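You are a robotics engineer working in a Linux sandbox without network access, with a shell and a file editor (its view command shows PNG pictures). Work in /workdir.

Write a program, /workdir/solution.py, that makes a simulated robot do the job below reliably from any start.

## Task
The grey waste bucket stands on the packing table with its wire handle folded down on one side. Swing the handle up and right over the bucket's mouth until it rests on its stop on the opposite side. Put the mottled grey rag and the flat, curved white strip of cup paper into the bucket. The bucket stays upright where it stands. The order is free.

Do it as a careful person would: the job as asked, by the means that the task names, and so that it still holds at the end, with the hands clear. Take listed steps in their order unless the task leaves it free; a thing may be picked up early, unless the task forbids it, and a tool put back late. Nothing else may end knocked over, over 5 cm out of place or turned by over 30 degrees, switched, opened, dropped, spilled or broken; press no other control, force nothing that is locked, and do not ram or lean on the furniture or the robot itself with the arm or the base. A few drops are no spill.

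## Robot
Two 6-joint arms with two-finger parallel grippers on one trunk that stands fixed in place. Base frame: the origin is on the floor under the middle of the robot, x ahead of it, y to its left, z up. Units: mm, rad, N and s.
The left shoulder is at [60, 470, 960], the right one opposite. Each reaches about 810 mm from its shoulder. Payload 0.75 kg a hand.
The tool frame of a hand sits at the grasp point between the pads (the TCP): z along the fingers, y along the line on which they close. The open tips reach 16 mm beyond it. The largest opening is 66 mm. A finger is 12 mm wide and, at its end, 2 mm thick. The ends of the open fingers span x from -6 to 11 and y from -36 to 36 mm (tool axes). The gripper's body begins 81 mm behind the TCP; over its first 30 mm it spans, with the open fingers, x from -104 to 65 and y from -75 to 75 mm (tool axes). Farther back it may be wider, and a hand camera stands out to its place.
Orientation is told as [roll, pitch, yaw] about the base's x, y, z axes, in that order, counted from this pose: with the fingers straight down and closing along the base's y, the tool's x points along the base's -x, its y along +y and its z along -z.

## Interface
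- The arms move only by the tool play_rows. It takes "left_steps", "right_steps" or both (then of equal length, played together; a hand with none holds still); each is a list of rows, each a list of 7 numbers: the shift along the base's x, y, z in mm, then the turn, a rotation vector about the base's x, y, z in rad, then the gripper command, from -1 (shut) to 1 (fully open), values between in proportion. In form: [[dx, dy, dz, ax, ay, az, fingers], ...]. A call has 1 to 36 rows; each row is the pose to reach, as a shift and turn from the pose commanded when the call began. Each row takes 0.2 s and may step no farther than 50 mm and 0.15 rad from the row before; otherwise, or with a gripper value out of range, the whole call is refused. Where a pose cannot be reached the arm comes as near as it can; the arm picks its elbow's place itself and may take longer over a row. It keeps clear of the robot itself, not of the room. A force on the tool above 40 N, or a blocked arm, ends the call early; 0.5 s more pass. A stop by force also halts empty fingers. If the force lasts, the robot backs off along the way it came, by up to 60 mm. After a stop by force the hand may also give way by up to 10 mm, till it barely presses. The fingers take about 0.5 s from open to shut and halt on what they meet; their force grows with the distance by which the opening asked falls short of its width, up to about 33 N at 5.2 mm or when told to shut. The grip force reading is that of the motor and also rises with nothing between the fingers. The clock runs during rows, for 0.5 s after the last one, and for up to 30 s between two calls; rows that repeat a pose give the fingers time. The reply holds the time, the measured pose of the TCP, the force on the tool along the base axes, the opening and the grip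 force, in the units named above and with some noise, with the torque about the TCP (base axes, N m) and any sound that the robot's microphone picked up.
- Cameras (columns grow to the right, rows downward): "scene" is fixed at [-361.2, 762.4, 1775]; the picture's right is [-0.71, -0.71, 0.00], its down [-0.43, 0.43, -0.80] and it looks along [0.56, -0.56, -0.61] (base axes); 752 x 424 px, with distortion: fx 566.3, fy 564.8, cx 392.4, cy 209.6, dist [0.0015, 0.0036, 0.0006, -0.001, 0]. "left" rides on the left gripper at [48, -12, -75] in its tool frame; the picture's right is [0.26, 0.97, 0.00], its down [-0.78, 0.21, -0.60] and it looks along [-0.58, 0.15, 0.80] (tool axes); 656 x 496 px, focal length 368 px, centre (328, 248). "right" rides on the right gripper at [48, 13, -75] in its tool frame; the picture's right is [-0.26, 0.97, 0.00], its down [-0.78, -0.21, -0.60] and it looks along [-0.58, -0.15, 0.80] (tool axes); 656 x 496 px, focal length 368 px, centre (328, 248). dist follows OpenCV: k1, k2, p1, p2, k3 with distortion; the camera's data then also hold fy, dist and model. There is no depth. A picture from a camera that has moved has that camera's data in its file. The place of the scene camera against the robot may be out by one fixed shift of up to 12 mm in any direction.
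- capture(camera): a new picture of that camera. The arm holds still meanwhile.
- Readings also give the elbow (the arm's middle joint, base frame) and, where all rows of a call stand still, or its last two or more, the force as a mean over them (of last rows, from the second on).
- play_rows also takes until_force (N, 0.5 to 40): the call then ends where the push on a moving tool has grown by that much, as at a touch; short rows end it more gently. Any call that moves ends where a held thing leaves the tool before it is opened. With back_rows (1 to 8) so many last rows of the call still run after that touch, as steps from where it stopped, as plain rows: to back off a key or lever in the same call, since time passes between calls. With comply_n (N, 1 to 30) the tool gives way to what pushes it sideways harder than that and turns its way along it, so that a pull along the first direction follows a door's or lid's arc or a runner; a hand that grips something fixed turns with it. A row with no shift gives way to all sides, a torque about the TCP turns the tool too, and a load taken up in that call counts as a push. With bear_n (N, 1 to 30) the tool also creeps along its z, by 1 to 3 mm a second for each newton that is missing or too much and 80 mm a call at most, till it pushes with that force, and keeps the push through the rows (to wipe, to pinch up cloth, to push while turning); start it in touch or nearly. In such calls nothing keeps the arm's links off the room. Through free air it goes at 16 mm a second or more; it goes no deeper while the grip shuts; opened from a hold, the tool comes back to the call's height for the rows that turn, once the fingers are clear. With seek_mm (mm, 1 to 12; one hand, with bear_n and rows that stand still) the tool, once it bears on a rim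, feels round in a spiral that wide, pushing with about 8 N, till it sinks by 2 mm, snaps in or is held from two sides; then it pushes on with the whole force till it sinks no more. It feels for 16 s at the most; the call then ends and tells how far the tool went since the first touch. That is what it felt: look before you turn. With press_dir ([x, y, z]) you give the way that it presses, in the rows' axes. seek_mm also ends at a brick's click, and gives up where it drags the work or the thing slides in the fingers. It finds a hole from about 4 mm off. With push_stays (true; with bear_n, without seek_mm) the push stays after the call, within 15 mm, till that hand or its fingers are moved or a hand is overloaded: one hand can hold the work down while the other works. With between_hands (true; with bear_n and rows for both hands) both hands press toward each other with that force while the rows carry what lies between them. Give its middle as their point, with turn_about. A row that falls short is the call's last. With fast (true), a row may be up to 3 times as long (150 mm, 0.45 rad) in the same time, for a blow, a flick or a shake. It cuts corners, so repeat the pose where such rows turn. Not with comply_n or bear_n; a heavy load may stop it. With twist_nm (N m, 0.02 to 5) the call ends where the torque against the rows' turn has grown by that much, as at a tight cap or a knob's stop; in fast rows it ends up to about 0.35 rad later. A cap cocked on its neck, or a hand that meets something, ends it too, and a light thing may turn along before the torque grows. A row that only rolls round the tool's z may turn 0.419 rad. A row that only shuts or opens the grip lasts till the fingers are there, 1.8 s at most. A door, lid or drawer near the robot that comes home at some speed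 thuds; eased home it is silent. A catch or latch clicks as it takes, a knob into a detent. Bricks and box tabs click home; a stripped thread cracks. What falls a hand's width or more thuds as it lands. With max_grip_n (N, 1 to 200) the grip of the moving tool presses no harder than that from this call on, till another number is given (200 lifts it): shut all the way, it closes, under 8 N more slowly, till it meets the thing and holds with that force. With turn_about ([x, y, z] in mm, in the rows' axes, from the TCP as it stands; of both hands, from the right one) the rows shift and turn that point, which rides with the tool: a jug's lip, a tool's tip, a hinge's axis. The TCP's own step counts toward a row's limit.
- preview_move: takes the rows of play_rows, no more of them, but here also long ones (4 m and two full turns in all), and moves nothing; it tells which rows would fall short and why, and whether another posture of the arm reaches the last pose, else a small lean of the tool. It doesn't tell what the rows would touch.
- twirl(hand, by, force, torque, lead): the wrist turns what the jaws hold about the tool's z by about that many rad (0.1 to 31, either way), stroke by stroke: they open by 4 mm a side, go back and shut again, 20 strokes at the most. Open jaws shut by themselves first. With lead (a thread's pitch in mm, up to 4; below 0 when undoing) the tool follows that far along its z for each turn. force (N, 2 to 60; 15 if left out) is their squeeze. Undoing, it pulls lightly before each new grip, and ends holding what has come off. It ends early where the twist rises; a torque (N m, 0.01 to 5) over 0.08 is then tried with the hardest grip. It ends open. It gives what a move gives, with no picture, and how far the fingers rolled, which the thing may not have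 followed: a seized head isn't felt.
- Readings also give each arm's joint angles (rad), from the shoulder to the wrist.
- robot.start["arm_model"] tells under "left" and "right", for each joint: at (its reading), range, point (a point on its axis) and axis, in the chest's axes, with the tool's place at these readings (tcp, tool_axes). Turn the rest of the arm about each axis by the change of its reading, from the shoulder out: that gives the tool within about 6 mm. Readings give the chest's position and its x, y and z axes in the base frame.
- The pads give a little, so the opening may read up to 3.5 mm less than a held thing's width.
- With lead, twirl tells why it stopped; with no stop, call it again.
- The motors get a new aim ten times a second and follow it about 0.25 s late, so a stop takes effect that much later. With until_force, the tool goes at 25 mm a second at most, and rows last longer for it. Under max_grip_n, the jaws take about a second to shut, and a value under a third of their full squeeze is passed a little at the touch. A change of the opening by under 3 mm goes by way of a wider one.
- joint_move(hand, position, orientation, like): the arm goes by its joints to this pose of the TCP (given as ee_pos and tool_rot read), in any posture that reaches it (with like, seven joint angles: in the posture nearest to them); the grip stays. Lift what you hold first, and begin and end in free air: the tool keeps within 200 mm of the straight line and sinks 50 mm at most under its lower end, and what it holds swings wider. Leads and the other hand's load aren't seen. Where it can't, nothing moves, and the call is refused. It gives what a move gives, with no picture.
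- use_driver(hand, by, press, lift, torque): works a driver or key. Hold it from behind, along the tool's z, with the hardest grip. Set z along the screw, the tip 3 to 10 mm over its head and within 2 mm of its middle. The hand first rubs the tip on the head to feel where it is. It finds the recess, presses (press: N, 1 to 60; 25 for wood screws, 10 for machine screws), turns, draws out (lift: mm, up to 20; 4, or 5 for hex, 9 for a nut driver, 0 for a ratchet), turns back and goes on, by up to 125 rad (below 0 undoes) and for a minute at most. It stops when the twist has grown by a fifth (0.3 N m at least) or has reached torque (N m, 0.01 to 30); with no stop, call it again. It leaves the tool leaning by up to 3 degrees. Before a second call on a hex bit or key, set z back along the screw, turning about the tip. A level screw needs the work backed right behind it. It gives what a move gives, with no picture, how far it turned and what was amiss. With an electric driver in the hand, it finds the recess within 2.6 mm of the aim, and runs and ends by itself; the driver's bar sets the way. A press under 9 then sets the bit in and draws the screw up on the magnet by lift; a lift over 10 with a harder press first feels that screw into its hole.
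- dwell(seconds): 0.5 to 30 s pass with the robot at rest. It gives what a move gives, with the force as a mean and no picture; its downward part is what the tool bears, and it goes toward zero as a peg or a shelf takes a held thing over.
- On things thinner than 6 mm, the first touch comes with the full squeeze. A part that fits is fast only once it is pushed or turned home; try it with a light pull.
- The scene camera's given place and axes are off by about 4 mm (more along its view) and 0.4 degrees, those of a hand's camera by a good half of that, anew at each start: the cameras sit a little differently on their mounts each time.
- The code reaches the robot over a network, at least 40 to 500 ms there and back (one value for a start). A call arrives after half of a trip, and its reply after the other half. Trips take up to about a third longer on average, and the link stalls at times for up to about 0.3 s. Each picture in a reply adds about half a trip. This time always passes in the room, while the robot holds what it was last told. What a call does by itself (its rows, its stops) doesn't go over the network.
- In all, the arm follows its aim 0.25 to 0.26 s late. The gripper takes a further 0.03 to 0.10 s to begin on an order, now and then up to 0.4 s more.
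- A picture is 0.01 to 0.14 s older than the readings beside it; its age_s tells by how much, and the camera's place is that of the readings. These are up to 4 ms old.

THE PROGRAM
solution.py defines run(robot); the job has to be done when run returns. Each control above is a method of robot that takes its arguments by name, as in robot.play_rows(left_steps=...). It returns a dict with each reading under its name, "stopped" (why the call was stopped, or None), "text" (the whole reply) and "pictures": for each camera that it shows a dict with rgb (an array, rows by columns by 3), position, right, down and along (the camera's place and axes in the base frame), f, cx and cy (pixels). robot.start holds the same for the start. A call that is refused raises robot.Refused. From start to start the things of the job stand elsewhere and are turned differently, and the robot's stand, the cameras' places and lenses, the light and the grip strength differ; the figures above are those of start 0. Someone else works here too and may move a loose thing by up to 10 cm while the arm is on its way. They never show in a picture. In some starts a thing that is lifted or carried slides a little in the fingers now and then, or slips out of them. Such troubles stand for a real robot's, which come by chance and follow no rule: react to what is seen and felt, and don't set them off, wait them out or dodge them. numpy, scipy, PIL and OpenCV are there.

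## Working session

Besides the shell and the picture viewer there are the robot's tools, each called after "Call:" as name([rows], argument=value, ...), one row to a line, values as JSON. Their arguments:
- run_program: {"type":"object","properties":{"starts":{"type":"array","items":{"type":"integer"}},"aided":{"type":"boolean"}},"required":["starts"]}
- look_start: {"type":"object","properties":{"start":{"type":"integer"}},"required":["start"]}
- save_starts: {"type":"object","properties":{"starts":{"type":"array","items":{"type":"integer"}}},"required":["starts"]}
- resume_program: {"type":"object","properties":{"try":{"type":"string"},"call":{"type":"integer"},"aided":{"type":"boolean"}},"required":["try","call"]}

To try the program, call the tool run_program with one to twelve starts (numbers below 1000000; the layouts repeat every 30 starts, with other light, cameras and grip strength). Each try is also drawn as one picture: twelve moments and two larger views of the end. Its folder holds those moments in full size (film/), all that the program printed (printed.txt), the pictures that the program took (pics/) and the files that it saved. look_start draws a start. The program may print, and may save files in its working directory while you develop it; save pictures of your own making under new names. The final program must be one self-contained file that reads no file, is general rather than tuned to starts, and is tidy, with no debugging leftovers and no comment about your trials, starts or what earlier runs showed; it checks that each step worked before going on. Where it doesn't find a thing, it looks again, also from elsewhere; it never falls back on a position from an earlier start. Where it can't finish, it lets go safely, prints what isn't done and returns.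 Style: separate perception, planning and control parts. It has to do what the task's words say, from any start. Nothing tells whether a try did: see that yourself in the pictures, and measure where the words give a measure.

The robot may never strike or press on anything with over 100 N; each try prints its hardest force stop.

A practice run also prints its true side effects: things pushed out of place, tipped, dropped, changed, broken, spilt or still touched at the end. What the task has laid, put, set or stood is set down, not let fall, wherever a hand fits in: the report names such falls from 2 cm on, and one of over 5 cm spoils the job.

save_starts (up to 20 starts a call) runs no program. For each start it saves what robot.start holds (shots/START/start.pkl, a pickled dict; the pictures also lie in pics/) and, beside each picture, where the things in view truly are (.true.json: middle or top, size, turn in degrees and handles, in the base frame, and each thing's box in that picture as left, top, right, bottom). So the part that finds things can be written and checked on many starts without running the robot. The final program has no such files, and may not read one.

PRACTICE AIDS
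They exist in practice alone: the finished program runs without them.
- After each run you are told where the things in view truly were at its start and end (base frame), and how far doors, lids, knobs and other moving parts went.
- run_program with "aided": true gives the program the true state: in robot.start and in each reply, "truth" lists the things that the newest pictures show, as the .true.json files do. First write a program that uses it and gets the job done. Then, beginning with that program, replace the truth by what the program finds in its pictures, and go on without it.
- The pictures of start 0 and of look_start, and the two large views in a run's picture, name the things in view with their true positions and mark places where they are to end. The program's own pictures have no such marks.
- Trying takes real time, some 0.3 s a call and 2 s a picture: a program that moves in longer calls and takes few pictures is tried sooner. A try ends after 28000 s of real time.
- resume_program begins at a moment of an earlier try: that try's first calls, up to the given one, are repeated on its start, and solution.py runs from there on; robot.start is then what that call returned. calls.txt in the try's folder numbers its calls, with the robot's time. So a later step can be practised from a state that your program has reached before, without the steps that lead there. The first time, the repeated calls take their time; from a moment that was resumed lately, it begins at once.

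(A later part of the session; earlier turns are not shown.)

View /workdir/v/a.png

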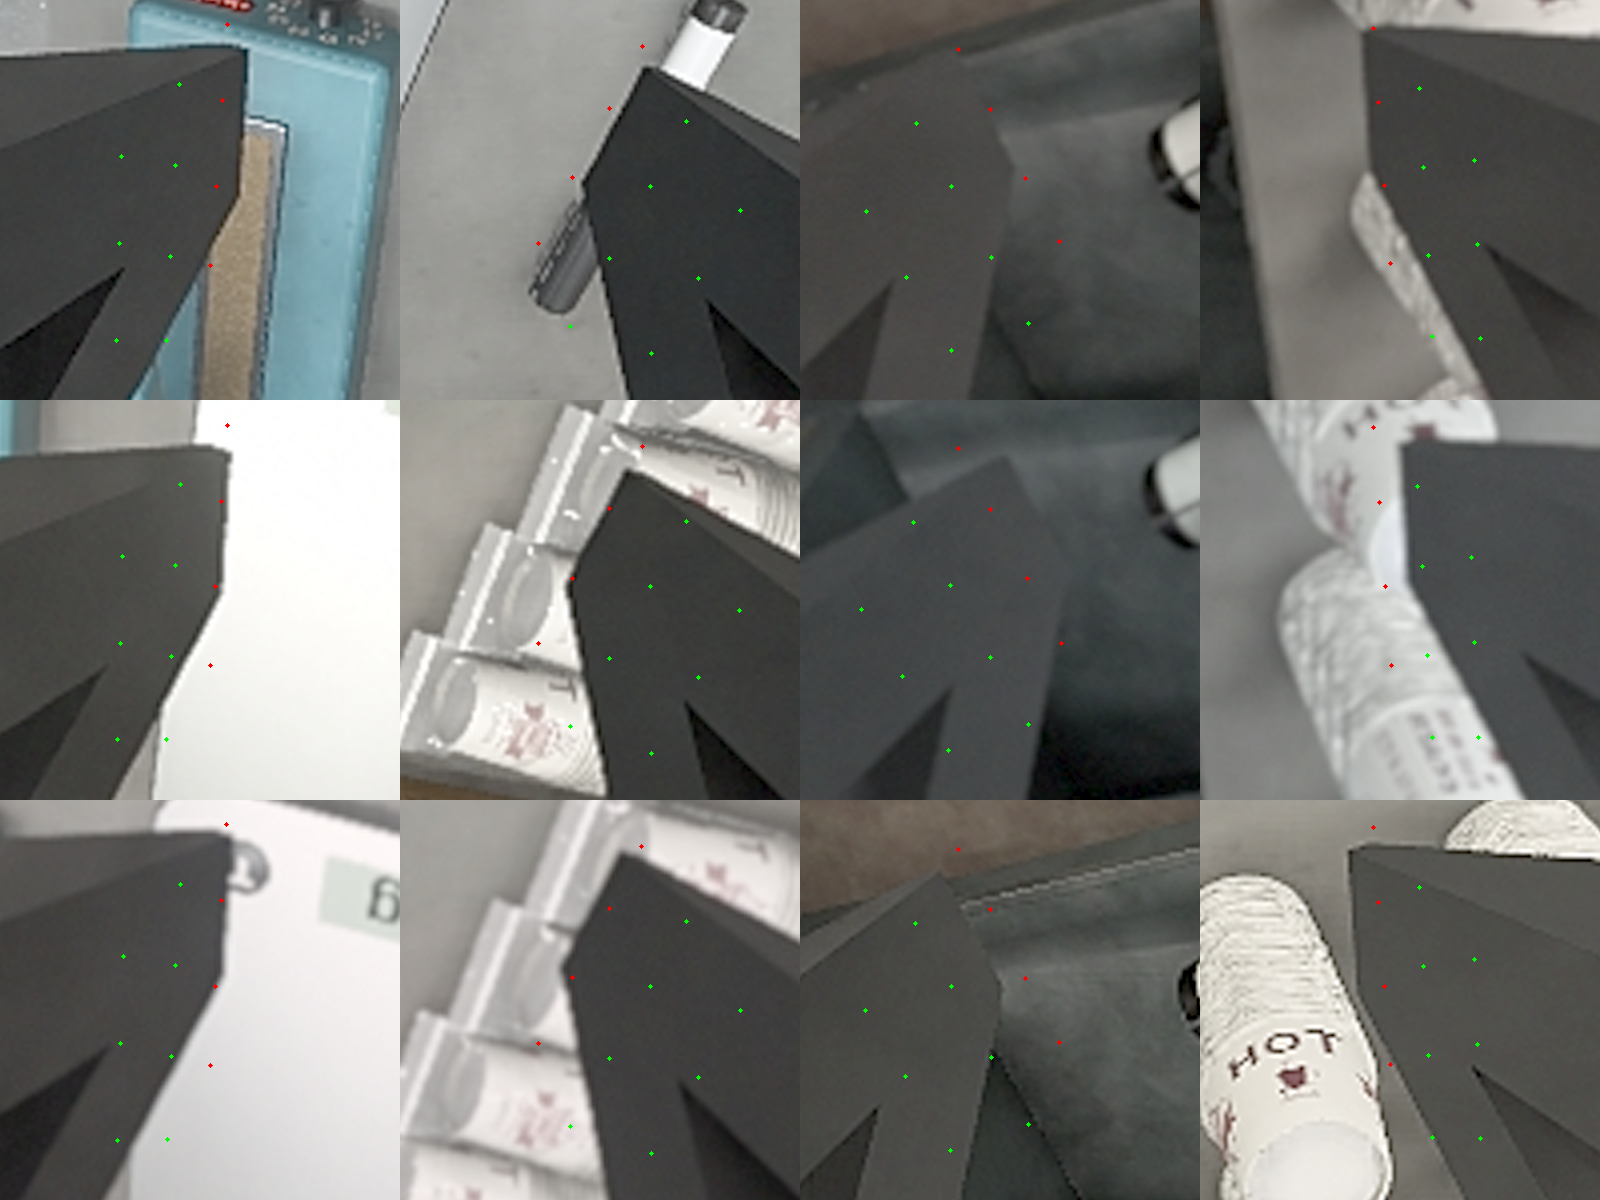

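```bash
cd /workdir; ls; ls dev runs; cat dev/lib0.py; cat dev/kin.py
```

```text
dev
pics
runs
shots
solution.py
start0
v
dev:
__pycache__
crop.py
fit0.py
fit1.pkl
fit1.py
fit2.py
fit3.pkl
fit3.py
geo.py
hull.py
kin.py
lib0.py
mont.py
mover.py
ov.py
sheet.py
tips.py

runs:
003_start1
004_start1
004_start10
004_start6
004_start8
005_start1
005_start2
005_start4
import numpy as np, cv2, pickle
from scipy.spatial.transform import Rotation as Rot
np.set_printoptions(precision=1, suppress=True, linewidth=160)
DOWN = np.diag([-1.0, 1.0, -1.0])
def unit(v):
    v=np.asarray(v,float); return v/np.linalg.norm(v)
def rpy2R(rpy): return Rot.from_euler('xyz', rpy).as_matrix() @ DOWN
def R2rpy(R): return Rot.from_matrix(R @ DOWN.T).as_euler('xyz')
def rv(v): return Rot.from_rotvec(v).as_matrix()
def logR(R): return Rot.from_matrix(R).as_rotvec()
def frame(z, y):
    z=unit(z); y=unit(np.asarray(y,float)-z*np.dot(y,z)); return np.column_stack([np.cross(y,z),y,z])
class Bot:
    def __init__(s, robot):
        s.r=robot; s.last=robot.start; s.g={'left':1.0,'right':1.0}; s.truth={}; s.n=0; s.note(robot.start)
    def note(s, rep):
        if 'left_ee_pos' in rep: s.last=rep
        for t in rep.get('truth',[]) or []:
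            s.truth[t['name']]=t
        return rep
    def pose(s,h): return np.array(s.last[h+'_ee_pos'],float), rpy2R(s.last[h+'_tool_rot'])
    def show(s,h,tag=''):
        l=s.last
        print(f"{tag} t={l['time']} {h} p={l[h+'_ee_pos']} rot={l[h+'_tool_rot']} F={l[h+'_force']} T={l[h+'_ft_torque']} op={l[h+'_opening']} gf={l[h+'_grasp_force']} q={l[h+'_joint angles']} stop={l['stopped']}")
    def path(s,h,poses,g=None,step=30,ang=0.12,**kw):
        if g is not None: s.g[h]=g
        p,R=s.pose(h); pts=[]
        for p1,R1 in poses:
            p1=np.asarray(p1,float); w=logR(R1@R.T)
            n=max(1,int(np.ceil(max(np.linalg.norm(p1-p)/step,np.linalg.norm(w)/ang))))
            pts+=[(p+(p1-p)*k/n, rv(w*k/n)@R) for k in range(1,n+1)]
            p,R=p1,R1
        p0,R0=s.pose(h)
        while pts:
            ch,pts=pts[:36],pts[36:]
            rows=[[*map(float,a-p0),*map(float,logR(b@R0.T)),s.g[h]] for a,b in ch]
            rep=s.note(s.r.play_rows(**{h+'_steps':rows},**kw))
            p0,R0=ch[-1]
            if rep['stopped']: break
        return rep
    def go(s,h,p,R=None,g=None,**kw):
        return s.path(h,[(p,s.pose(h)[1] if R is None else R)],g,**kw)
    def rel(s,h,d,g=None,**kw):
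        p,R=s.pose(h); return s.go(h,p+np.asarray(d,float),R,g,**kw)
    def grip(s,h,g,n=3,**kw):
        s.g[h]=g
        return s.note(s.r.play_rows(**{h+'_steps':[[0,0,0,0,0,0,g]]*n},**kw))
    def cap(s,c):
        rep=s.r.capture(camera=c); s.note(rep); return rep
from lib0 import *
Z=np.array([0,0,1.])
SH={'left':np.array([60,470,960.]),'right':np.array([60,-470,960.])}
SG={'left':np.array([-1,1,1,-1,1,-1.]),'right':np.ones(6)}
L1,L2,L3,BEND=305.9,300.0,200.0,0.1974
LO=np.array([-3.054,-1.815,0.035,-3.054,-1.8326,-3.054]); HI=np.array([3.054,1.2217,3.1067,3.054,2.199,3.054])
def Rz(a): c,s=np.cos(a),np.sin(a); return np.array([[c,-s,0],[s,c,0],[0,0,1]])
def Ry(a): c,s=np.cos(a),np.sin(a); return np.array([[c,0,s],[0,1,0],[-s,0,c]])
def fk(h,q):
    B=Rz(q[0]); E=SH[h]+B@Ry(q[1]+BEND)[:,2]*L1; F=B@Ry(q[1]+q[2]); W=E+F[:,2]*L2
    R=F@Rz(q[3])@Ry(q[4])@Rz(q[5]); return W+R[:,2]*L3,R,E,W
def ik(h,p,R):
    w=p-R[:,2]*L3-SH[h]; d=np.linalg.norm(w)
    if d>L1+L2-1e-6 or d<60: return []
    th=np.arctan2(w[1],w[0]); a=np.arctan2(np.hypot(w[0],w[1]),w[2])
    a1=a-np.arccos((L1**2+d*d-L2**2)/(2*L1*d)); a2=a+np.arccos((L2**2+d*d-L1**2)/(2*L2*d))
    M=(Rz(th)@Ry(a2)).T@R; b=np.arccos(np.clip(M[2,2],-1,1)); r1=np.arctan2(M[1,2],M[0,2]); r2=np.arctan2(M[2,1],-M[2,0])
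    wr=lambda x:(x+np.pi)%(2*np.pi)-np.pi
    out=[np.array([th,a1-BEND,a2-a1+BEND,*x]) for x in((r1,b,r2),(wr(r1+np.pi),-b,wr(r2+np.pi)))]
    return [q for q in out if np.all(q>LO) and np.all(q<HI)]
def q6(h,q7): return np.delete(np.array(q7),2)*SG[h]
def q7(h,q): return [float(x) for x in np.insert(q*SG[h],2,0)]
CAM={'left':(np.array([48,-12,-75.]),np.array([[.26,.97,0],[-.78,.21,-.6],[-.58,.15,.8]]).T),
     'right':(np.array([48,13,-75.]),np.array([[-.26,.97,0],[-.78,-.21,-.6],[-.58,-.15,.8]]).T)}
def fmask(h):
    m=np.zeros((496,656),np.uint8)
    cv2.fillPoly(m,[np.array([(0,145),(211,134),(209,165),(10,496),(0,496)]),np.array([(458,197),(656,315),(656,496),(497,496),(446,220)])],1)
    m=cv2.dilate(m,np.ones((25,25),np.uint8)); return m if h=='left' else m[:,::-1]
FM={h:fmask(h) for h in CAM}
def seen(h,p,R,X):
    c,C=CAM[h]; q=((X-p)@R-c)@C; z=np.maximum(q[:,2],1); u=(368*q[:,0]/z+328); v=(368*q[:,1]/z+248)
    ok=(q[:,2]>20)&(u>8)&(u<648)&(v>8)&(v<488)
    return ok&(FM[h][np.clip(v,0,495).astype(int),np.clip(u,0,655).astype(int)]==0)
if __name__=='__main__':
    for h,q in(('right',[0.92,0.714,0.0,0.499,0.021,0.955,-0.019]),('right',[0.489,0.138,0.0,1.974,1.318,0.901,-0.321]),('left',[0.644,0.283,0.0,2.375,0.003,0.485,-0.365])):
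        p,R,E,W=fk(h,q6(h,q)); print(p,np.round(R2rpy(R),3).tolist(),[np.round(x,3).tolist() for x in ik(h,p,R)])
    rng=np.random.default_rng(0); a=np.linspace(0,6.28,60)
    for h,B in(('left',(450,60)),('right',(450,60)),('left',(544,78)),('right',(491,-23)),('right',(442,139))):
        X=np.column_stack([B[0]+150*np.cos(a),B[1]+150*np.sin(a),0*a+1005]); th=np.arctan2(B[1]-SH[h][1],B[0]-60); res=[]
        for i in range(20000):
            q=np.array([th+rng.normal()*.1,rng.uniform(-.3,.7),rng.uniform(.45,1.4),0,rng.uniform(0.3,2.1),rng.uniform(-2.95,2.95)])
            p,R,E,W=fk(h,q)
            if p[2]<1100: continue
            c=p+R@CAM[h][0]; d=c-[*B,1016]; el=np.degrees(np.arctan2(np.hypot(*d[:2]),d[2]))
            res.append((seen(h,p,R,X).mean()-el*0.005,seen(h,p,R,X).mean(),el,np.linalg.norm(d),p,q))
        res.sort(key=lambda r:-r[0])
        print(h,B)
        for r in res[:4]: print('  ',np.round(r[1:4],2).tolist(),r[4],np.round(r[5],2).tolist())
```

```bash
cd /workdir; cat dev/mover.py; cat dev/geo.py; cat solution.py; nproc; free -g
```

```text
from kin import *
def box(x,y,z,n=(3,3,2)):
    return np.array([[a,b,c] for a in np.linspace(*x,n[0]) for b in np.linspace(*y,n[1]) for c in np.linspace(*z,n[2])])
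HAND=np.vstack([box((-6,11),(-36,36),(0,16),(2,2,2)),box((-18,22),(-60,60),(-55,-40),(2,2,2)),box((-28,28),(-77,77),(-102,-60),(2,5,2)),box((-108,-60),(-23,23),(-125,-80),(2,2,2)),box((45,65),(-24,24),(-92,-70),(2,2,2)),box((-32,32),(-35,35),(-225,-110),(2,2,4))])
def clear(h,q,B,zmin=915):
    p,R,E,W=fk(h,q); X=p+HAND@R.T; X=np.vstack([X,np.linspace(E,W,8)-[0,0,35]])
    d=np.maximum(np.hypot(X[:,0]-B[0],X[:,1]-B[1])-150,X[:,2]-1020)
    return min(d.min(),X[:,2].min()-zmin+10)
class Mover(Bot):
    def __init__(s,robot):
        super().__init__(robot); s.cmd={h:(np.array([300,SH[h][1],1160.]),DOWN) for h in SH}; s.log=[]; s.qc={h:s.q(h) for h in SH}
    def q(s,h): return q6(h,s.last[h+'_joint angles'])
    def jm(s,h,q):
        p,R,_,_=fk(h,q); rep=s.note(s.r.joint_move(hand=h,position=p.tolist(),orientation=R2rpy(R).tolist(),like=q7(h,q))); s.cmd[h]=(p,R); s.qc[h]=q; return rep
    def rows(s,h,poses,**kw):
        while poses:
            ch,poses=poses[:36],poses[36:]; p0,R0=s.cmd[h]
            rep=s.note(s.r.play_rows(**{h+'_steps':[[*map(float,a-p0),*map(float,logR(b@R0.T)),s.g[h]] for a,b in ch]},**kw)); s.cmd[h]=ch[-1]
        return rep
    def line(s,h,p1,R1=None,step=20):
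        p,R=s.cmd[h]; R1=R if R1 is None else R1; w=logR(R1@R.T); n=max(1,int(np.ceil(max(np.linalg.norm(p1-p)/step,np.linalg.norm(w)/0.12))))
        rep=s.rows(h,[(p+(p1-p)*k/n,rv(w*k/n)@R) for k in range(1,n+1)]); c=ik(h,p1,R1); s.qc[h]=min(c,key=lambda x:np.abs(x-s.q(h)).max()); return rep
    def safe(s,h,q,B,zmin=915):
        ok=lambda a,b: min(clear(h,a+(b-a)*t,B,zmin) for t in np.linspace(0,1,25))>8
        a=s.qc[h]
        if ok(a,q): return s.jm(h,q)
        rng=np.random.default_rng(0)
        for i in range(300):
            m=(a+q)/2+rng.normal(size=6)*0.2*(1+i/50); m[1]-=0.2
            if np.all(m>LO+.1) and np.all(m<HI-.1) and abs(m[4])>.2 and ok(a,m) and ok(m,q): s.jm(h,m); return s.jm(h,q)
        raise RuntimeError('no path')
    def shot(s,h,tag):
        rep=s.cap(h); s.log.append(dict(tag=tag,h=h,pic=rep['pictures'][h],cmd=s.cmd[h],qc=s.qc[h],q=s.q(h),pose=s.pose(h),truth=dict(s.truth),F=s.last[h+'_force']))
        print(tag,h,'dp',s.pose(h)[0]-s.cmd[h][0],'dq(mrad)',(s.q(h)-s.qc[h])*1000,'q',np.round(s.qc[h],2).tolist())
    def save(s): pickle.dump(s.log,open('log.pkl','wb'))
import numpy as np, cv2, json, pickle
from lib0 import *
def loadpic(path):
    d=json.load(open(path[:-4]+'.json')); d={k:(np.array(v) if isinstance(v,list) else v) for k,v in d.items()}
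    d['rgb']=cv2.imread(path)[...,::-1].copy(); return d
def camR(p): return np.column_stack([p['right'],p['down'],p['along']])
def proj(p,X):
    q=(np.atleast_2d(X)-p['position'])@camR(p); x=q[:,0]/q[:,2]; y=q[:,1]/q[:,2]
    if 'dist' in p:
        k1,k2,p1,p2,k3=p['dist']; r=x*x+y*y; s=1+k1*r+k2*r*r+k3*r**3
        x,y=x*s+2*p1*x*y+p2*(r+2*x*x), y*s+p1*(r+2*y*y)+2*p2*x*y
    return np.column_stack([p['f']*x+p['cx'],p.get('fy',p['f'])*y+p['cy']])
def ray(p,uv):
    uv=np.atleast_2d(uv).astype(float)
    d=np.column_stack([(uv[:,0]-p['cx'])/p['f'],(uv[:,1]-p['cy'])/p.get('fy',p['f']),np.ones(len(uv))])
    return d@camR(p).T
def hit(p,uv,z):
    d=ray(p,uv); return p['position']+d*((z-p['position'][2])/d[:,2])[:,None]
def truth(s): return {x['name']:x for c in('left','right','scene') for x in json.load(open(f'/workdir/shots/{s}/pics/000_{c}.true.json'))['things']}
def start(s): return pickle.load(open(f'/workdir/shots/{s}/start.pkl','rb'))
import sys,time; sys.path.insert(0,'/workdir/dev')
from mover import *
def best(h,p,R,near):
    c=ik(h,p,R); return min(c,key=lambda x:np.abs(x-near).sum()) if c else None
def look(h,target,dist,az,el,spin=0):
    # camera at dist from the target, which sits in the free upper part of the picture
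    d=np.array([np.sin(el)*np.cos(az),np.sin(el)*np.sin(az),-np.cos(el)]); c,C=CAM[h]
    dt=C@unit([0,-0.33,1]); side=np.array([-np.sin(az),np.cos(az),0])
    R=rv(d*spin)@frame(d,side)@frame(dt,[0,1,0]).T
    return target-d*dist-R@c,R
def run(robot):
    b=Mover(robot); T=b.truth; B=np.array(T['waste bucket']['centre']); yaw=np.radians(T['waste bucket']['yaw']); P=np.array([B[0],B[1],995.])
    for h,name in(('left','paper cup blank'),('right','cotton rag')):
        m=np.array(T[name]['centre']); th=np.arctan2(m[1]-SH[h][1],m[0]-60)
        views=[(350,th,.1,0),(220,th,.1,0),(220,th+1,.1,0),(220,th-1,.1,0),(300,th,.5,0),(160,th,.3,0)] if h=='left' else [(380,th,.1,0),(250,th,.1,0)]
        for v in views:
            p,R=look(h,m,*v); q=best(h,p,R,b.qc[h])
            if q is None or clear(h,q,B,790)<15: print('skip',v); continue
            b.safe(h,q,B,790); b.shot(h,name[:5])
        b.line(h,b.cmd[h][0]+[0,0,200])
        th=np.arctan2(B[1]-SH[h][1],B[0]-60); sg=-1 if h=='left' else 1
        for q in([th,0.1,0.75,0,1.15,sg*2.85],[th,0.3,0.75,0,1.3,sg*2.85]):
            b.safe(h,np.array(q),B); b.shot(h,'over')
        if h=='left': b.safe(h,np.array([0,-.335,1.585,0,1.9,0]),B)
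    h='right'; u=np.array([np.sin(yaw),-np.cos(yaw),0]); a=np.cross(Z,u)
    if a@[1,1,0]<0: a=-a
    g=np.radians(38); w=P+145*(np.sin(g)*u-np.cos(g)*a)-5*Z
    z=unit(a*np.cos(.25)-Z*np.sin(.25))
    Rtop=frame(z,np.cross(z,Z)); Rside=frame(z,np.cross(z,-u))
    b.g[h]=1
    for tag,p,R in(('top',w-z*70+Z*70,Rtop),('top',w-z*50+Z*35,Rtop),('side',w-z*70+Z*10,Rside),('side',w-z*45,Rside),('side',w-z*45-Z*20,Rside),('side',w-z*45+Z*20,Rside)):
        c=ik(h,p,R); print(tag,[np.round(x,2).tolist() for x in c])
        if not c: continue
        q=best(h,p,R,b.qc[h])
        if tag=='top' and p[2]>1060: b.safe(h,q,B)
        elif np.abs(q-b.qc[h]).max()<2: b.line(h,p,R)
        else: b.jm(h,q)
        b.shot(h,tag)
    b.cap('scene'); b.save()
2
               total        used        free      shared  buff/cache   available
Mem:               3           0           3           0           0           3
Swap:              0           0           0
```

```bash
cd /workdir; ls runs/005_start1 runs/005_start1/pics | head -60; cat shots/1/pics/000_scene.true.json | head -c 5000; cat dev/fit3.py; cat dev/sheet.py
```

```text
runs/005_start1:
calls.txt
film
film.png
log.pkl
pics
printed.txt
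solution.py

runs/005_start1/pics:
000_left.json
000_left.png
000_right.json
000_right.png
000_scene.json
000_scene.png
002_left.json
002_left.png
004_left.json
004_left.png
008_left.json
008_left.png
010_left.json
010_left.png
013_left.json
013_left.png
017_left.json
017_left.png
019_left.json
019_left.png
023_right.json
023_right.png
025_right.json
025_right.png
029_right.json
029_right.png
031_right.json
031_right.png
034_right.json
034_right.png
036_right.json
036_right.png
039_right.json
039_right.png
041_right.json
041_right.png
043_right.json
043_right.png
045_right.json
045_right.png
046_scene.json
046_scene.png
{"time_s": 0.0, "things": [{"name": "waste bucket handle", "centre": [499.0, -38.0, 988.0], "handles": [[500.0, -51.0, 988.0]], "moves": "turns", "axis": [0.99, 0.11, 0.0], "pivot": [484.0, 94.0, 995.0], "now": 93.0, "shut_open": [93.0, -93.0], "box": [402, 181, 421, 242]}, {"name": "cotton rag", "centre": [260.0, -220.0, 753.0], "corners": [[338.0, -268.0, 756.0], [311.0, -134.0, 752.0], [179.0, -169.0, 751.0], [207.0, -307.0, 751.0]], "top_z": 760.0, "own_corners": [[179.0, -169.0, 751.0], [207.0, -307.0, 751.0], [338.0, -268.0, 756.0], [311.0, -134.0, 752.0]], "lies_open": 0.93, "box": [466, 238, 536, 287]}, {"name": "waste bucket", "centre": [484.0, 94.0, 883.0], "size": [280.0, 276.0, 265.0], "yaw": 6.0, "tilt": 0, "foot_top_z": [750.0, 1016.0], "box": [295, 165, 418, 304]}, {"name": "paper cup blank", "centre": [280.0, 300.0, 750.0], "corners": [[339.0, 238.0, 750.0], [250.0, 380.0, 750.0], [217.0, 335.0, 750.0], [284.0, 228.0, 750.0]], "top_z": 750.0, "own_corners": [[217.0, 335.0, 750.0], [284.0, 228.0, 750.0], [339.0, 238.0, 750.0], [250.0, 380.0, 750.0]], "lies_open": 1.0, "box": [322, 341, 368, 410]}, {"name": "top cup", "centre": [430.0, -370.0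, 876.0], "size": [49.0, 49.0, 50.0], "yaw": -90.0, "tilt": 0, "foot_top_z": [851.0, 901.0], "box": [487, 166, 504, 188]}, {"name": "top cup", "centre": [425.0, -280.0, 876.0], "size": [49.0, 49.0, 50.0], "yaw": -23.0, "tilt": 0, "foot_top_z": [851.0, 901.0], "box": [468, 179, 485, 202]}, {"name": "counted cup stack", "centre": [430.0, -370.0, 823.0], "size": [50.0, 50.0, 147.0], "yaw": -90.0, "tilt": 0, "foot_top_z": [750.0, 897.0], "box": [483, 182, 504, 212]}, {"name": "top cup", "centre": [530.0, -365.0, 876.0], "size": [49.0, 49.0, 50.0], "yaw": 111.0, "tilt": 0, "foot_top_z": [851.0, 901.0], "box": [461, 151, 478, 172]}, {"name": "counted cup stack", "centre": [425.0, -280.0, 823.0], "size": [50.0, 50.0, 147.0], "yaw": -23.0, "tilt": 0, "foot_top_z": [750.0, 897.0], "box": [464, 196, 485, 226]}, {"name": "top cup", "centre": [525.0, -270.0, 876.0], "size": [49.0, 49.0, 50.0], "yaw": 178.0, "tilt": 0, "foot_top_z": [851.0, 901.0], "box": [441, 164, 457, 186]}, {"name": "cup scale tare button", "centre": [414.0, 415.0, 769.0], "handles": [[414.0, 415.0, 771.0]], "moves": "slides", "axis": [0.0, 0.0, -1.0], "now": -0.0, "shut_open": [0.0, 2.0]}, {"name": "counted cup stack", "centre": [530.0, -365.0, 823.0], "size": [50.0, 50.0, 147.0], "yaw": 111.0, "tilt": 0, "foot_top_z": [750.0, 897.0], "box": [458, 168, 477, 196]}, {"name": "top cup", "centre": [435.0, -190.0, 876.0], "size": [49.0, 49.0, 50.0], "yaw": 44.0, "tilt": 0, "foot_top_z": [851.0, 901.0], "box": [443, 191, 461, 215]}, {"name": "sealer timer dial", "centre": [414.0, 314.0, 771.0], "handles": [[412.0, 314.0, 771.0]], "moves": "turns", "axis": [1.0, 0.0, 0.0], "pivot": [425.0, 314.0, 771.0], "now": 105.0, "shut_open": [0.0, 245.0], "box": [301, 329, 310, 338]}, {"name": "sealer arm", "centre": [585.0, 300.0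, 880.0], "handles": [[499.0, 300.0, 961.0]], "moves": "turns", "axis": [0.0, 1.0, 0.0], "pivot": [722.0, 300.0, 817.0], "now": 24.0, "shut_open": [24.0, 0.0], "box": [243, 237, 295, 283]}, {"name": "cup scale", "centre": [500.0, 470.0, 759.0], "size": [170.0, 220.0, 18.0], "yaw": -90.0, "tilt": 0, "foot_top_z": [750.0, 768.0], "box": [176, 302, 281, 407]}]}from fit1 import *
from fit2 import score
from scipy.sparse import lil_matrix
def adjf(p,x): return dict(adj(p,x),f=p['f']*(1+x[6]))
def fit_one(l,M,x,ws,fprior=.012):
    x0=x.copy()
    for w in ws:
        ob=[(*measure(l['g'],nm,uv,n,w),n,vis) for nm,uv,n,vis in curves(l,adjf(l['pic'],x),M)]
        f=lambda x: np.concatenate([(((c[1]-o[0])*o[2]).sum(1))[o[1]&o[3]] for c,o in zip(curves(l,adjf(l['pic'],x),M),ob)]+[x[3:6]/3,x[:3]/.05,[(x[6]-x0[6])/fprior]])
        r=least_squares(f,x,loss='cauchy',f_scale=.6,x_scale=[.003]*3+[1]*3+[.003],max_nfev=15); x=r.x
    return x
if __name__=='__main__':
    M=np.array([137.2,131,1000,101.5,754.]); L=[l for l in logs() if l['tag']=='over']
    for l in L:
        p=l['pic']; g=l['g']=np.log(gaussian_filter(p['rgb'].mean(2),0.7)+10); B=l['truth']['waste bucket']['centre']
        nm,uv,n,vis=curves(l,p,M)[2]; uv,n=uv[vis],n[vis]
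        sh=np.stack(np.meshgrid(np.arange(-35,36,1.),np.arange(-35,36,1.)),-1).reshape(-1,1,2)
        sc=np.clip(samp(g,uv+sh-1.5*n)-samp(g,uv+sh+1.5*n),-.5,.5).sum(1); s=sh[sc.argmax(),0]; c=[[B[0],B[1],754]]
        x=least_squares(lambda x:np.r_[(proj(adj(p,np.r_[x,0,0,0]),c)-proj(p,c)-s).ravel(),x],np.zeros(3)).x
        f0={(1,'left'):.007,(1,'right'):-.011,(4,'left'):-.005,(4,'right'):.013,(2,'left'):-.009,(2,'right'):.005}[l['s'],l['h']]
        l['x']=fit_one(l,M,np.r_[x,0,0,0,f0],(2.5,2,2),.003)
    X=np.array([l['x'] for l in L])
    for w in(2.5,2,2,1.5):
        obs=[[(*measure(l['g'],nm,uv,n,w),n,vis) for nm,uv,n,vis in curves(l,adjf(l['pic'],x),M)] for l,x in zip(L,X)]
        def res1(l,x,M,ob): return np.concatenate([(((c[1]-o[0])*o[2]).sum(1))[o[1]&o[3]] for c,o in zip(curves(l,adjf(l['pic'],x),M),ob)]+[x[3:6]/6,x[:3]/.06,x[6:]/.02])
        ns=[len(res1(l,x,M,ob)) for l,x,ob in zip(L,X,obs)]; S=lil_matrix((sum(ns),5+7*len(L))); S[:,:5]=1; o=0
        for i,n in enumerate(ns): S[o:o+n,5+7*i:12+7*i]=1; o+=n
        r=least_squares(lambda v:np.concatenate([res1(l,v[5+7*i:12+7*i],np.r_[v[:4],754],ob) for i,(l,ob) in enumerate(zip(L,obs))]),np.r_[M,X.ravel()],loss='soft_l1',f_scale=.5,jac_sparsity=S,x_scale=np.r_[np.ones(5),np.tile([.003]*3+[1]*3+[.003],len(L))],max_nfev=25)
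        M=np.r_[r.x[:4],754]; X=r.x[5:].reshape(-1,7); print(w,M,np.median(np.abs(r.fun)))
    out=[]
    for l,x in zip(L,X):
        p=l['pic']; E=rv(x[:3]); dt=x[3:6]+(E-np.eye(3))@(l['pose'][0]-p['position'])
        print(l['s'],l['h'],l['tag'],'rot',np.degrees(x[:3]),'cam',x[3:6],'tcp',dt,'f%',(x[6]*100).round(2)); l['x']=x; del l['g']
    for k in (3,7,9,11):
        l=L[k]; q=adjf(l['pic'],l['x']); B=l['truth']['waste bucket']['centre']; yaw=np.radians(l['truth']['waste bucket']['yaw'])
        a=np.radians(np.arange(170,370,.125)); rs=np.arange(125,170,.2)
        im=np.stack([samp(l['pic']['rgb'].mean(2),proj(q,ring(B,yaw,r,995+.0523*r*np.sin(a),a))) for r in rs]); im=cv2.cvtColor((255*(im/255)**.7).astype(np.uint8),cv2.COLOR_GRAY2BGR)
        for r in(130,140,150,160): im[int((r-125)/.2),::6]=(0,0,255); cv2.putText(im,str(r),(0,int((r-125)/.2)),0,.4,(0,255,255))
        for d in range(180,361,15): im[::6,(d-170)*8]=(0,255,0); cv2.putText(im,str(d-180),((d-170)*8,12),0,.4,(0,255,255))
        out.append(im)
    cv2.imwrite('/workdir/v/a.png',np.vstack(out)); pickle.dump((M,L),open('fit3.pkl','wb'))
import sys, cv2, numpy as np, glob, os
# usage: sheet.py out cols scale files...
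out,cols,sc=sys.argv[1],int(sys.argv[2]),float(sys.argv[3])
ims=[]
for f in sys.argv[4:]:
    im=cv2.imread(f); h,w=im.shape[:2]
    W,H=int(656*sc),int(496*sc); k=min(W/w,H/h)
    im=cv2.resize(im,(int(w*k),int(h*k)),interpolation=cv2.INTER_AREA if k<1 else cv2.INTER_CUBIC)
    c=np.zeros((H,W,3),np.uint8); c[:im.shape[0],:im.shape[1]]=im
    cv2.putText(c,os.path.basename(f)[:-4],(4,16),0,0.5,(0,255,255),1); ims.append(c)
while len(ims)%cols: ims.append(np.zeros_like(ims[0]))
cv2.imwrite(out,np.vstack([np.hstack(ims[i:i+cols]) for i in range(0,len(ims),cols)]))
```

View /workdir/start0/pics/000_scene.png

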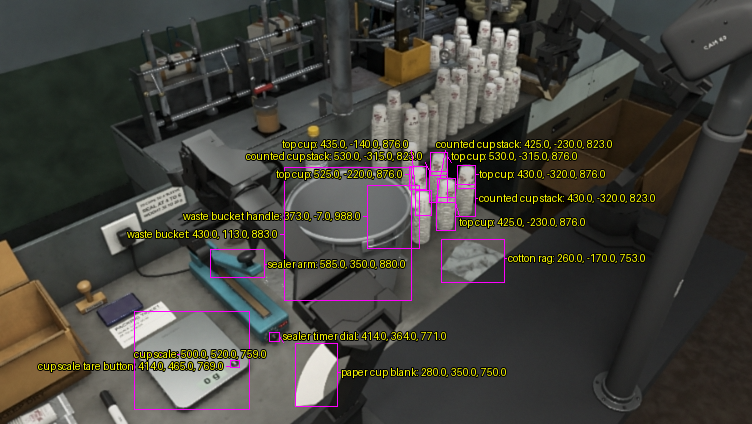

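```bash
cd /workdir; python3 dev/sheet.py v/a.png 3 0.8 runs/005_start1/pics/0{29,34,36,39,41,45}_right.png runs/005_start4/pics/*_right.png 2>&1 | tail -1; python3 dev/sheet.py v/a.png 3 0.8 runs/005_start1/pics/0{29,34,36,39,41,45}_right.png; ls runs/005_start4/pics/*.png runs/005_start2/pics/*.png | xargs -n1 basename | tr '\n' ' '; cat runs/005_start1/printed.txt | head -60
```

```text
000_left.png 000_right.png 000_scene.png 002_left.png 004_left.png 006_left.png 009_left.png 011_left.png 013_left.png 017_left.png 019_left.png 023_right.png 025_right.png 029_right.png 031_right.png 034_right.png 036_right.png 038_right.png 041_right.png 043_right.png 045_right.png 046_scene.png 000_left.png 000_right.png 000_scene.png 002_left.png 004_left.png 007_left.png 009_left.png 011_left.png 015_left.png 017_left.png 021_right.png 023_right.png 027_right.png 029_right.png 032_right.png 034_right.png 037_right.png 039_right.png 041_right.png 043_right.png 044_scene.png paper left dp [1.1 1.7 1.8] dq(mrad) [ 4.9  0.1 -6.6  1.6  6.4 -3.5] q [-0.59, -0.12, 1.88, -0.06, 1.6, 0.08]
skip (220, np.float64(-0.65788860518221), 0.1, 0)
paper left dp [ 0.2 -0.5  1.1] dq(mrad) [-3.1  4.8 -7.   4.2  8.8  7.9] q [-0.47, -0.02, 2.24, -0.24, 1.03, -0.66]
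paper left dp [-2.8  3.1 -3.4] dq(mrad) [  4.3   0.1  15.1  -5.5 -10.2  -5.4] q [-0.76, 0.07, 2.12, 0.13, 1.14, 0.85]
paper left dp [-0.6  0.2 -2.1] dq(mrad) [-6.2 19.5 -6.2  7.9  8.7 -0.3] q [-0.53, -0.62, 2.51, -0.11, 1.07, 0.2]
paper left dp [-5.1  4.4 -2.1] dq(mrad) [ 3.9  1.8 11.4 -0.2  8.6  2.8] q [-0.59, 0.09, 2.34, -0.11, 0.73, 0.18]
over left dp [ 2.3 -0.6 -7.9] dq(mrad) [ 2.5  5.  13.  -3.   4.   7. ] q [-0.73, 0.1, 0.75, 0.0, 1.15, -2.85]
over left dp [ 0.8 -1.8 -3.3] dq(mrad) [ -2.5   2.    9.    3.  -10.    0. ] q [-0.73, 0.3, 0.75, 0.0, 1.3, -2.85]
cotto right dp [ 1.1 -1.8  0.9] dq(mrad) [-4.2 -1.5  0.3 -3.2  0.6 -0.2] q [0.84, -0.01, 1.64, 0.06, 1.73, -0.07]
cotto right dp [ 1.  -0.9  1.2] dq(mrad) [-1.3 -0.9 -2.3 -3.9  2.8  1. ] q [0.84, 0.14, 1.9, 0.06, 1.32, -0.1]
over right dp [ 1.3  0.3 -7. ] dq(mrad) [-1.2  3.  11.   0.   7.  -2. ] q [0.93, 0.1, 0.75, 0.0, 1.15, 2.85]
over right dp [ 0.5  1.1 -0.2] dq(mrad) [  0.8  -2.    7.    0.  -14.   -2. ] q [0.93, 0.3, 0.75, 0.0, 1.3, 2.85]
top [[1.44, 0.34, 1.56, -1.4, 1.27, -1.3], [1.44, 0.34, 1.56, 1.74, -1.27, 1.84]]
top right dp [ 1.   0.8 -2.4] dq(mrad) [-4.1  2.7 -0.6  2.6 10.2  3.2] q [1.44, 0.34, 1.56, 1.74, -1.27, 1.84]
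top [[1.39, 0.4, 1.6, -1.45, 1.21, -1.2], [1.39, 0.4, 1.6, 1.69, -1.21, 1.95]]
top right dp [-2.2 -0.5 -0.4] dq(mrad) [ 3.2 -2.1 -1.1 12.1 -0.8 -4.9] q [1.39, 0.4, 1.6, 1.69, -1.21, 1.95]
side [[1.44, 0.42, 1.65, -1.46, 1.24, -2.69], [1.44, 0.42, 1.65, 1.68, -1.24, 0.45]]
side right dp [ 1.1 -0.5 -4. ] dq(mrad) [-4.1  5.  -0.3  4.7  5.2  5.6] q [1.44, 0.42, 1.65, 1.68, -1.24, 0.45]
side [[1.38, 0.46, 1.64, -1.49, 1.2, -2.67], [1.38, 0.46, 1.64, 1.65, -1.2, 0.48]]
side right dp [-3.  -2.8 -6.3] dq(mrad) [ 5.6  4.5 10.3 11.2 -5.5 -5.5] q [1.38, 0.46, 1.64, 1.65, -1.2, 0.48]
side [[1.38, 0.5, 1.66, -1.51, 1.19, -2.61], [1.38, 0.5, 1.66, 1.63, -1.19, 0.53]]
side right dp [-2.3 -0.4 -1.8] dq(mrad) [ 3.6  2.8 -2.4 10.9 -4.  -3.7] q [1.38, 0.5, 1.66, 1.63, -1.19, 0.53]
side [[1.38, 0.43, 1.62, -1.47, 1.2, -2.72], [1.38, 0.43, 1.62, 1.67, -1.2, 0.42]]
side right dp [ -2.8   1.6 -28.5] dq(mrad) [ 5.6 50.3 11.4  0.2  3.3  5.1] q [1.38, 0.43, 1.62, 1.67, -1.2, 0.42]
```

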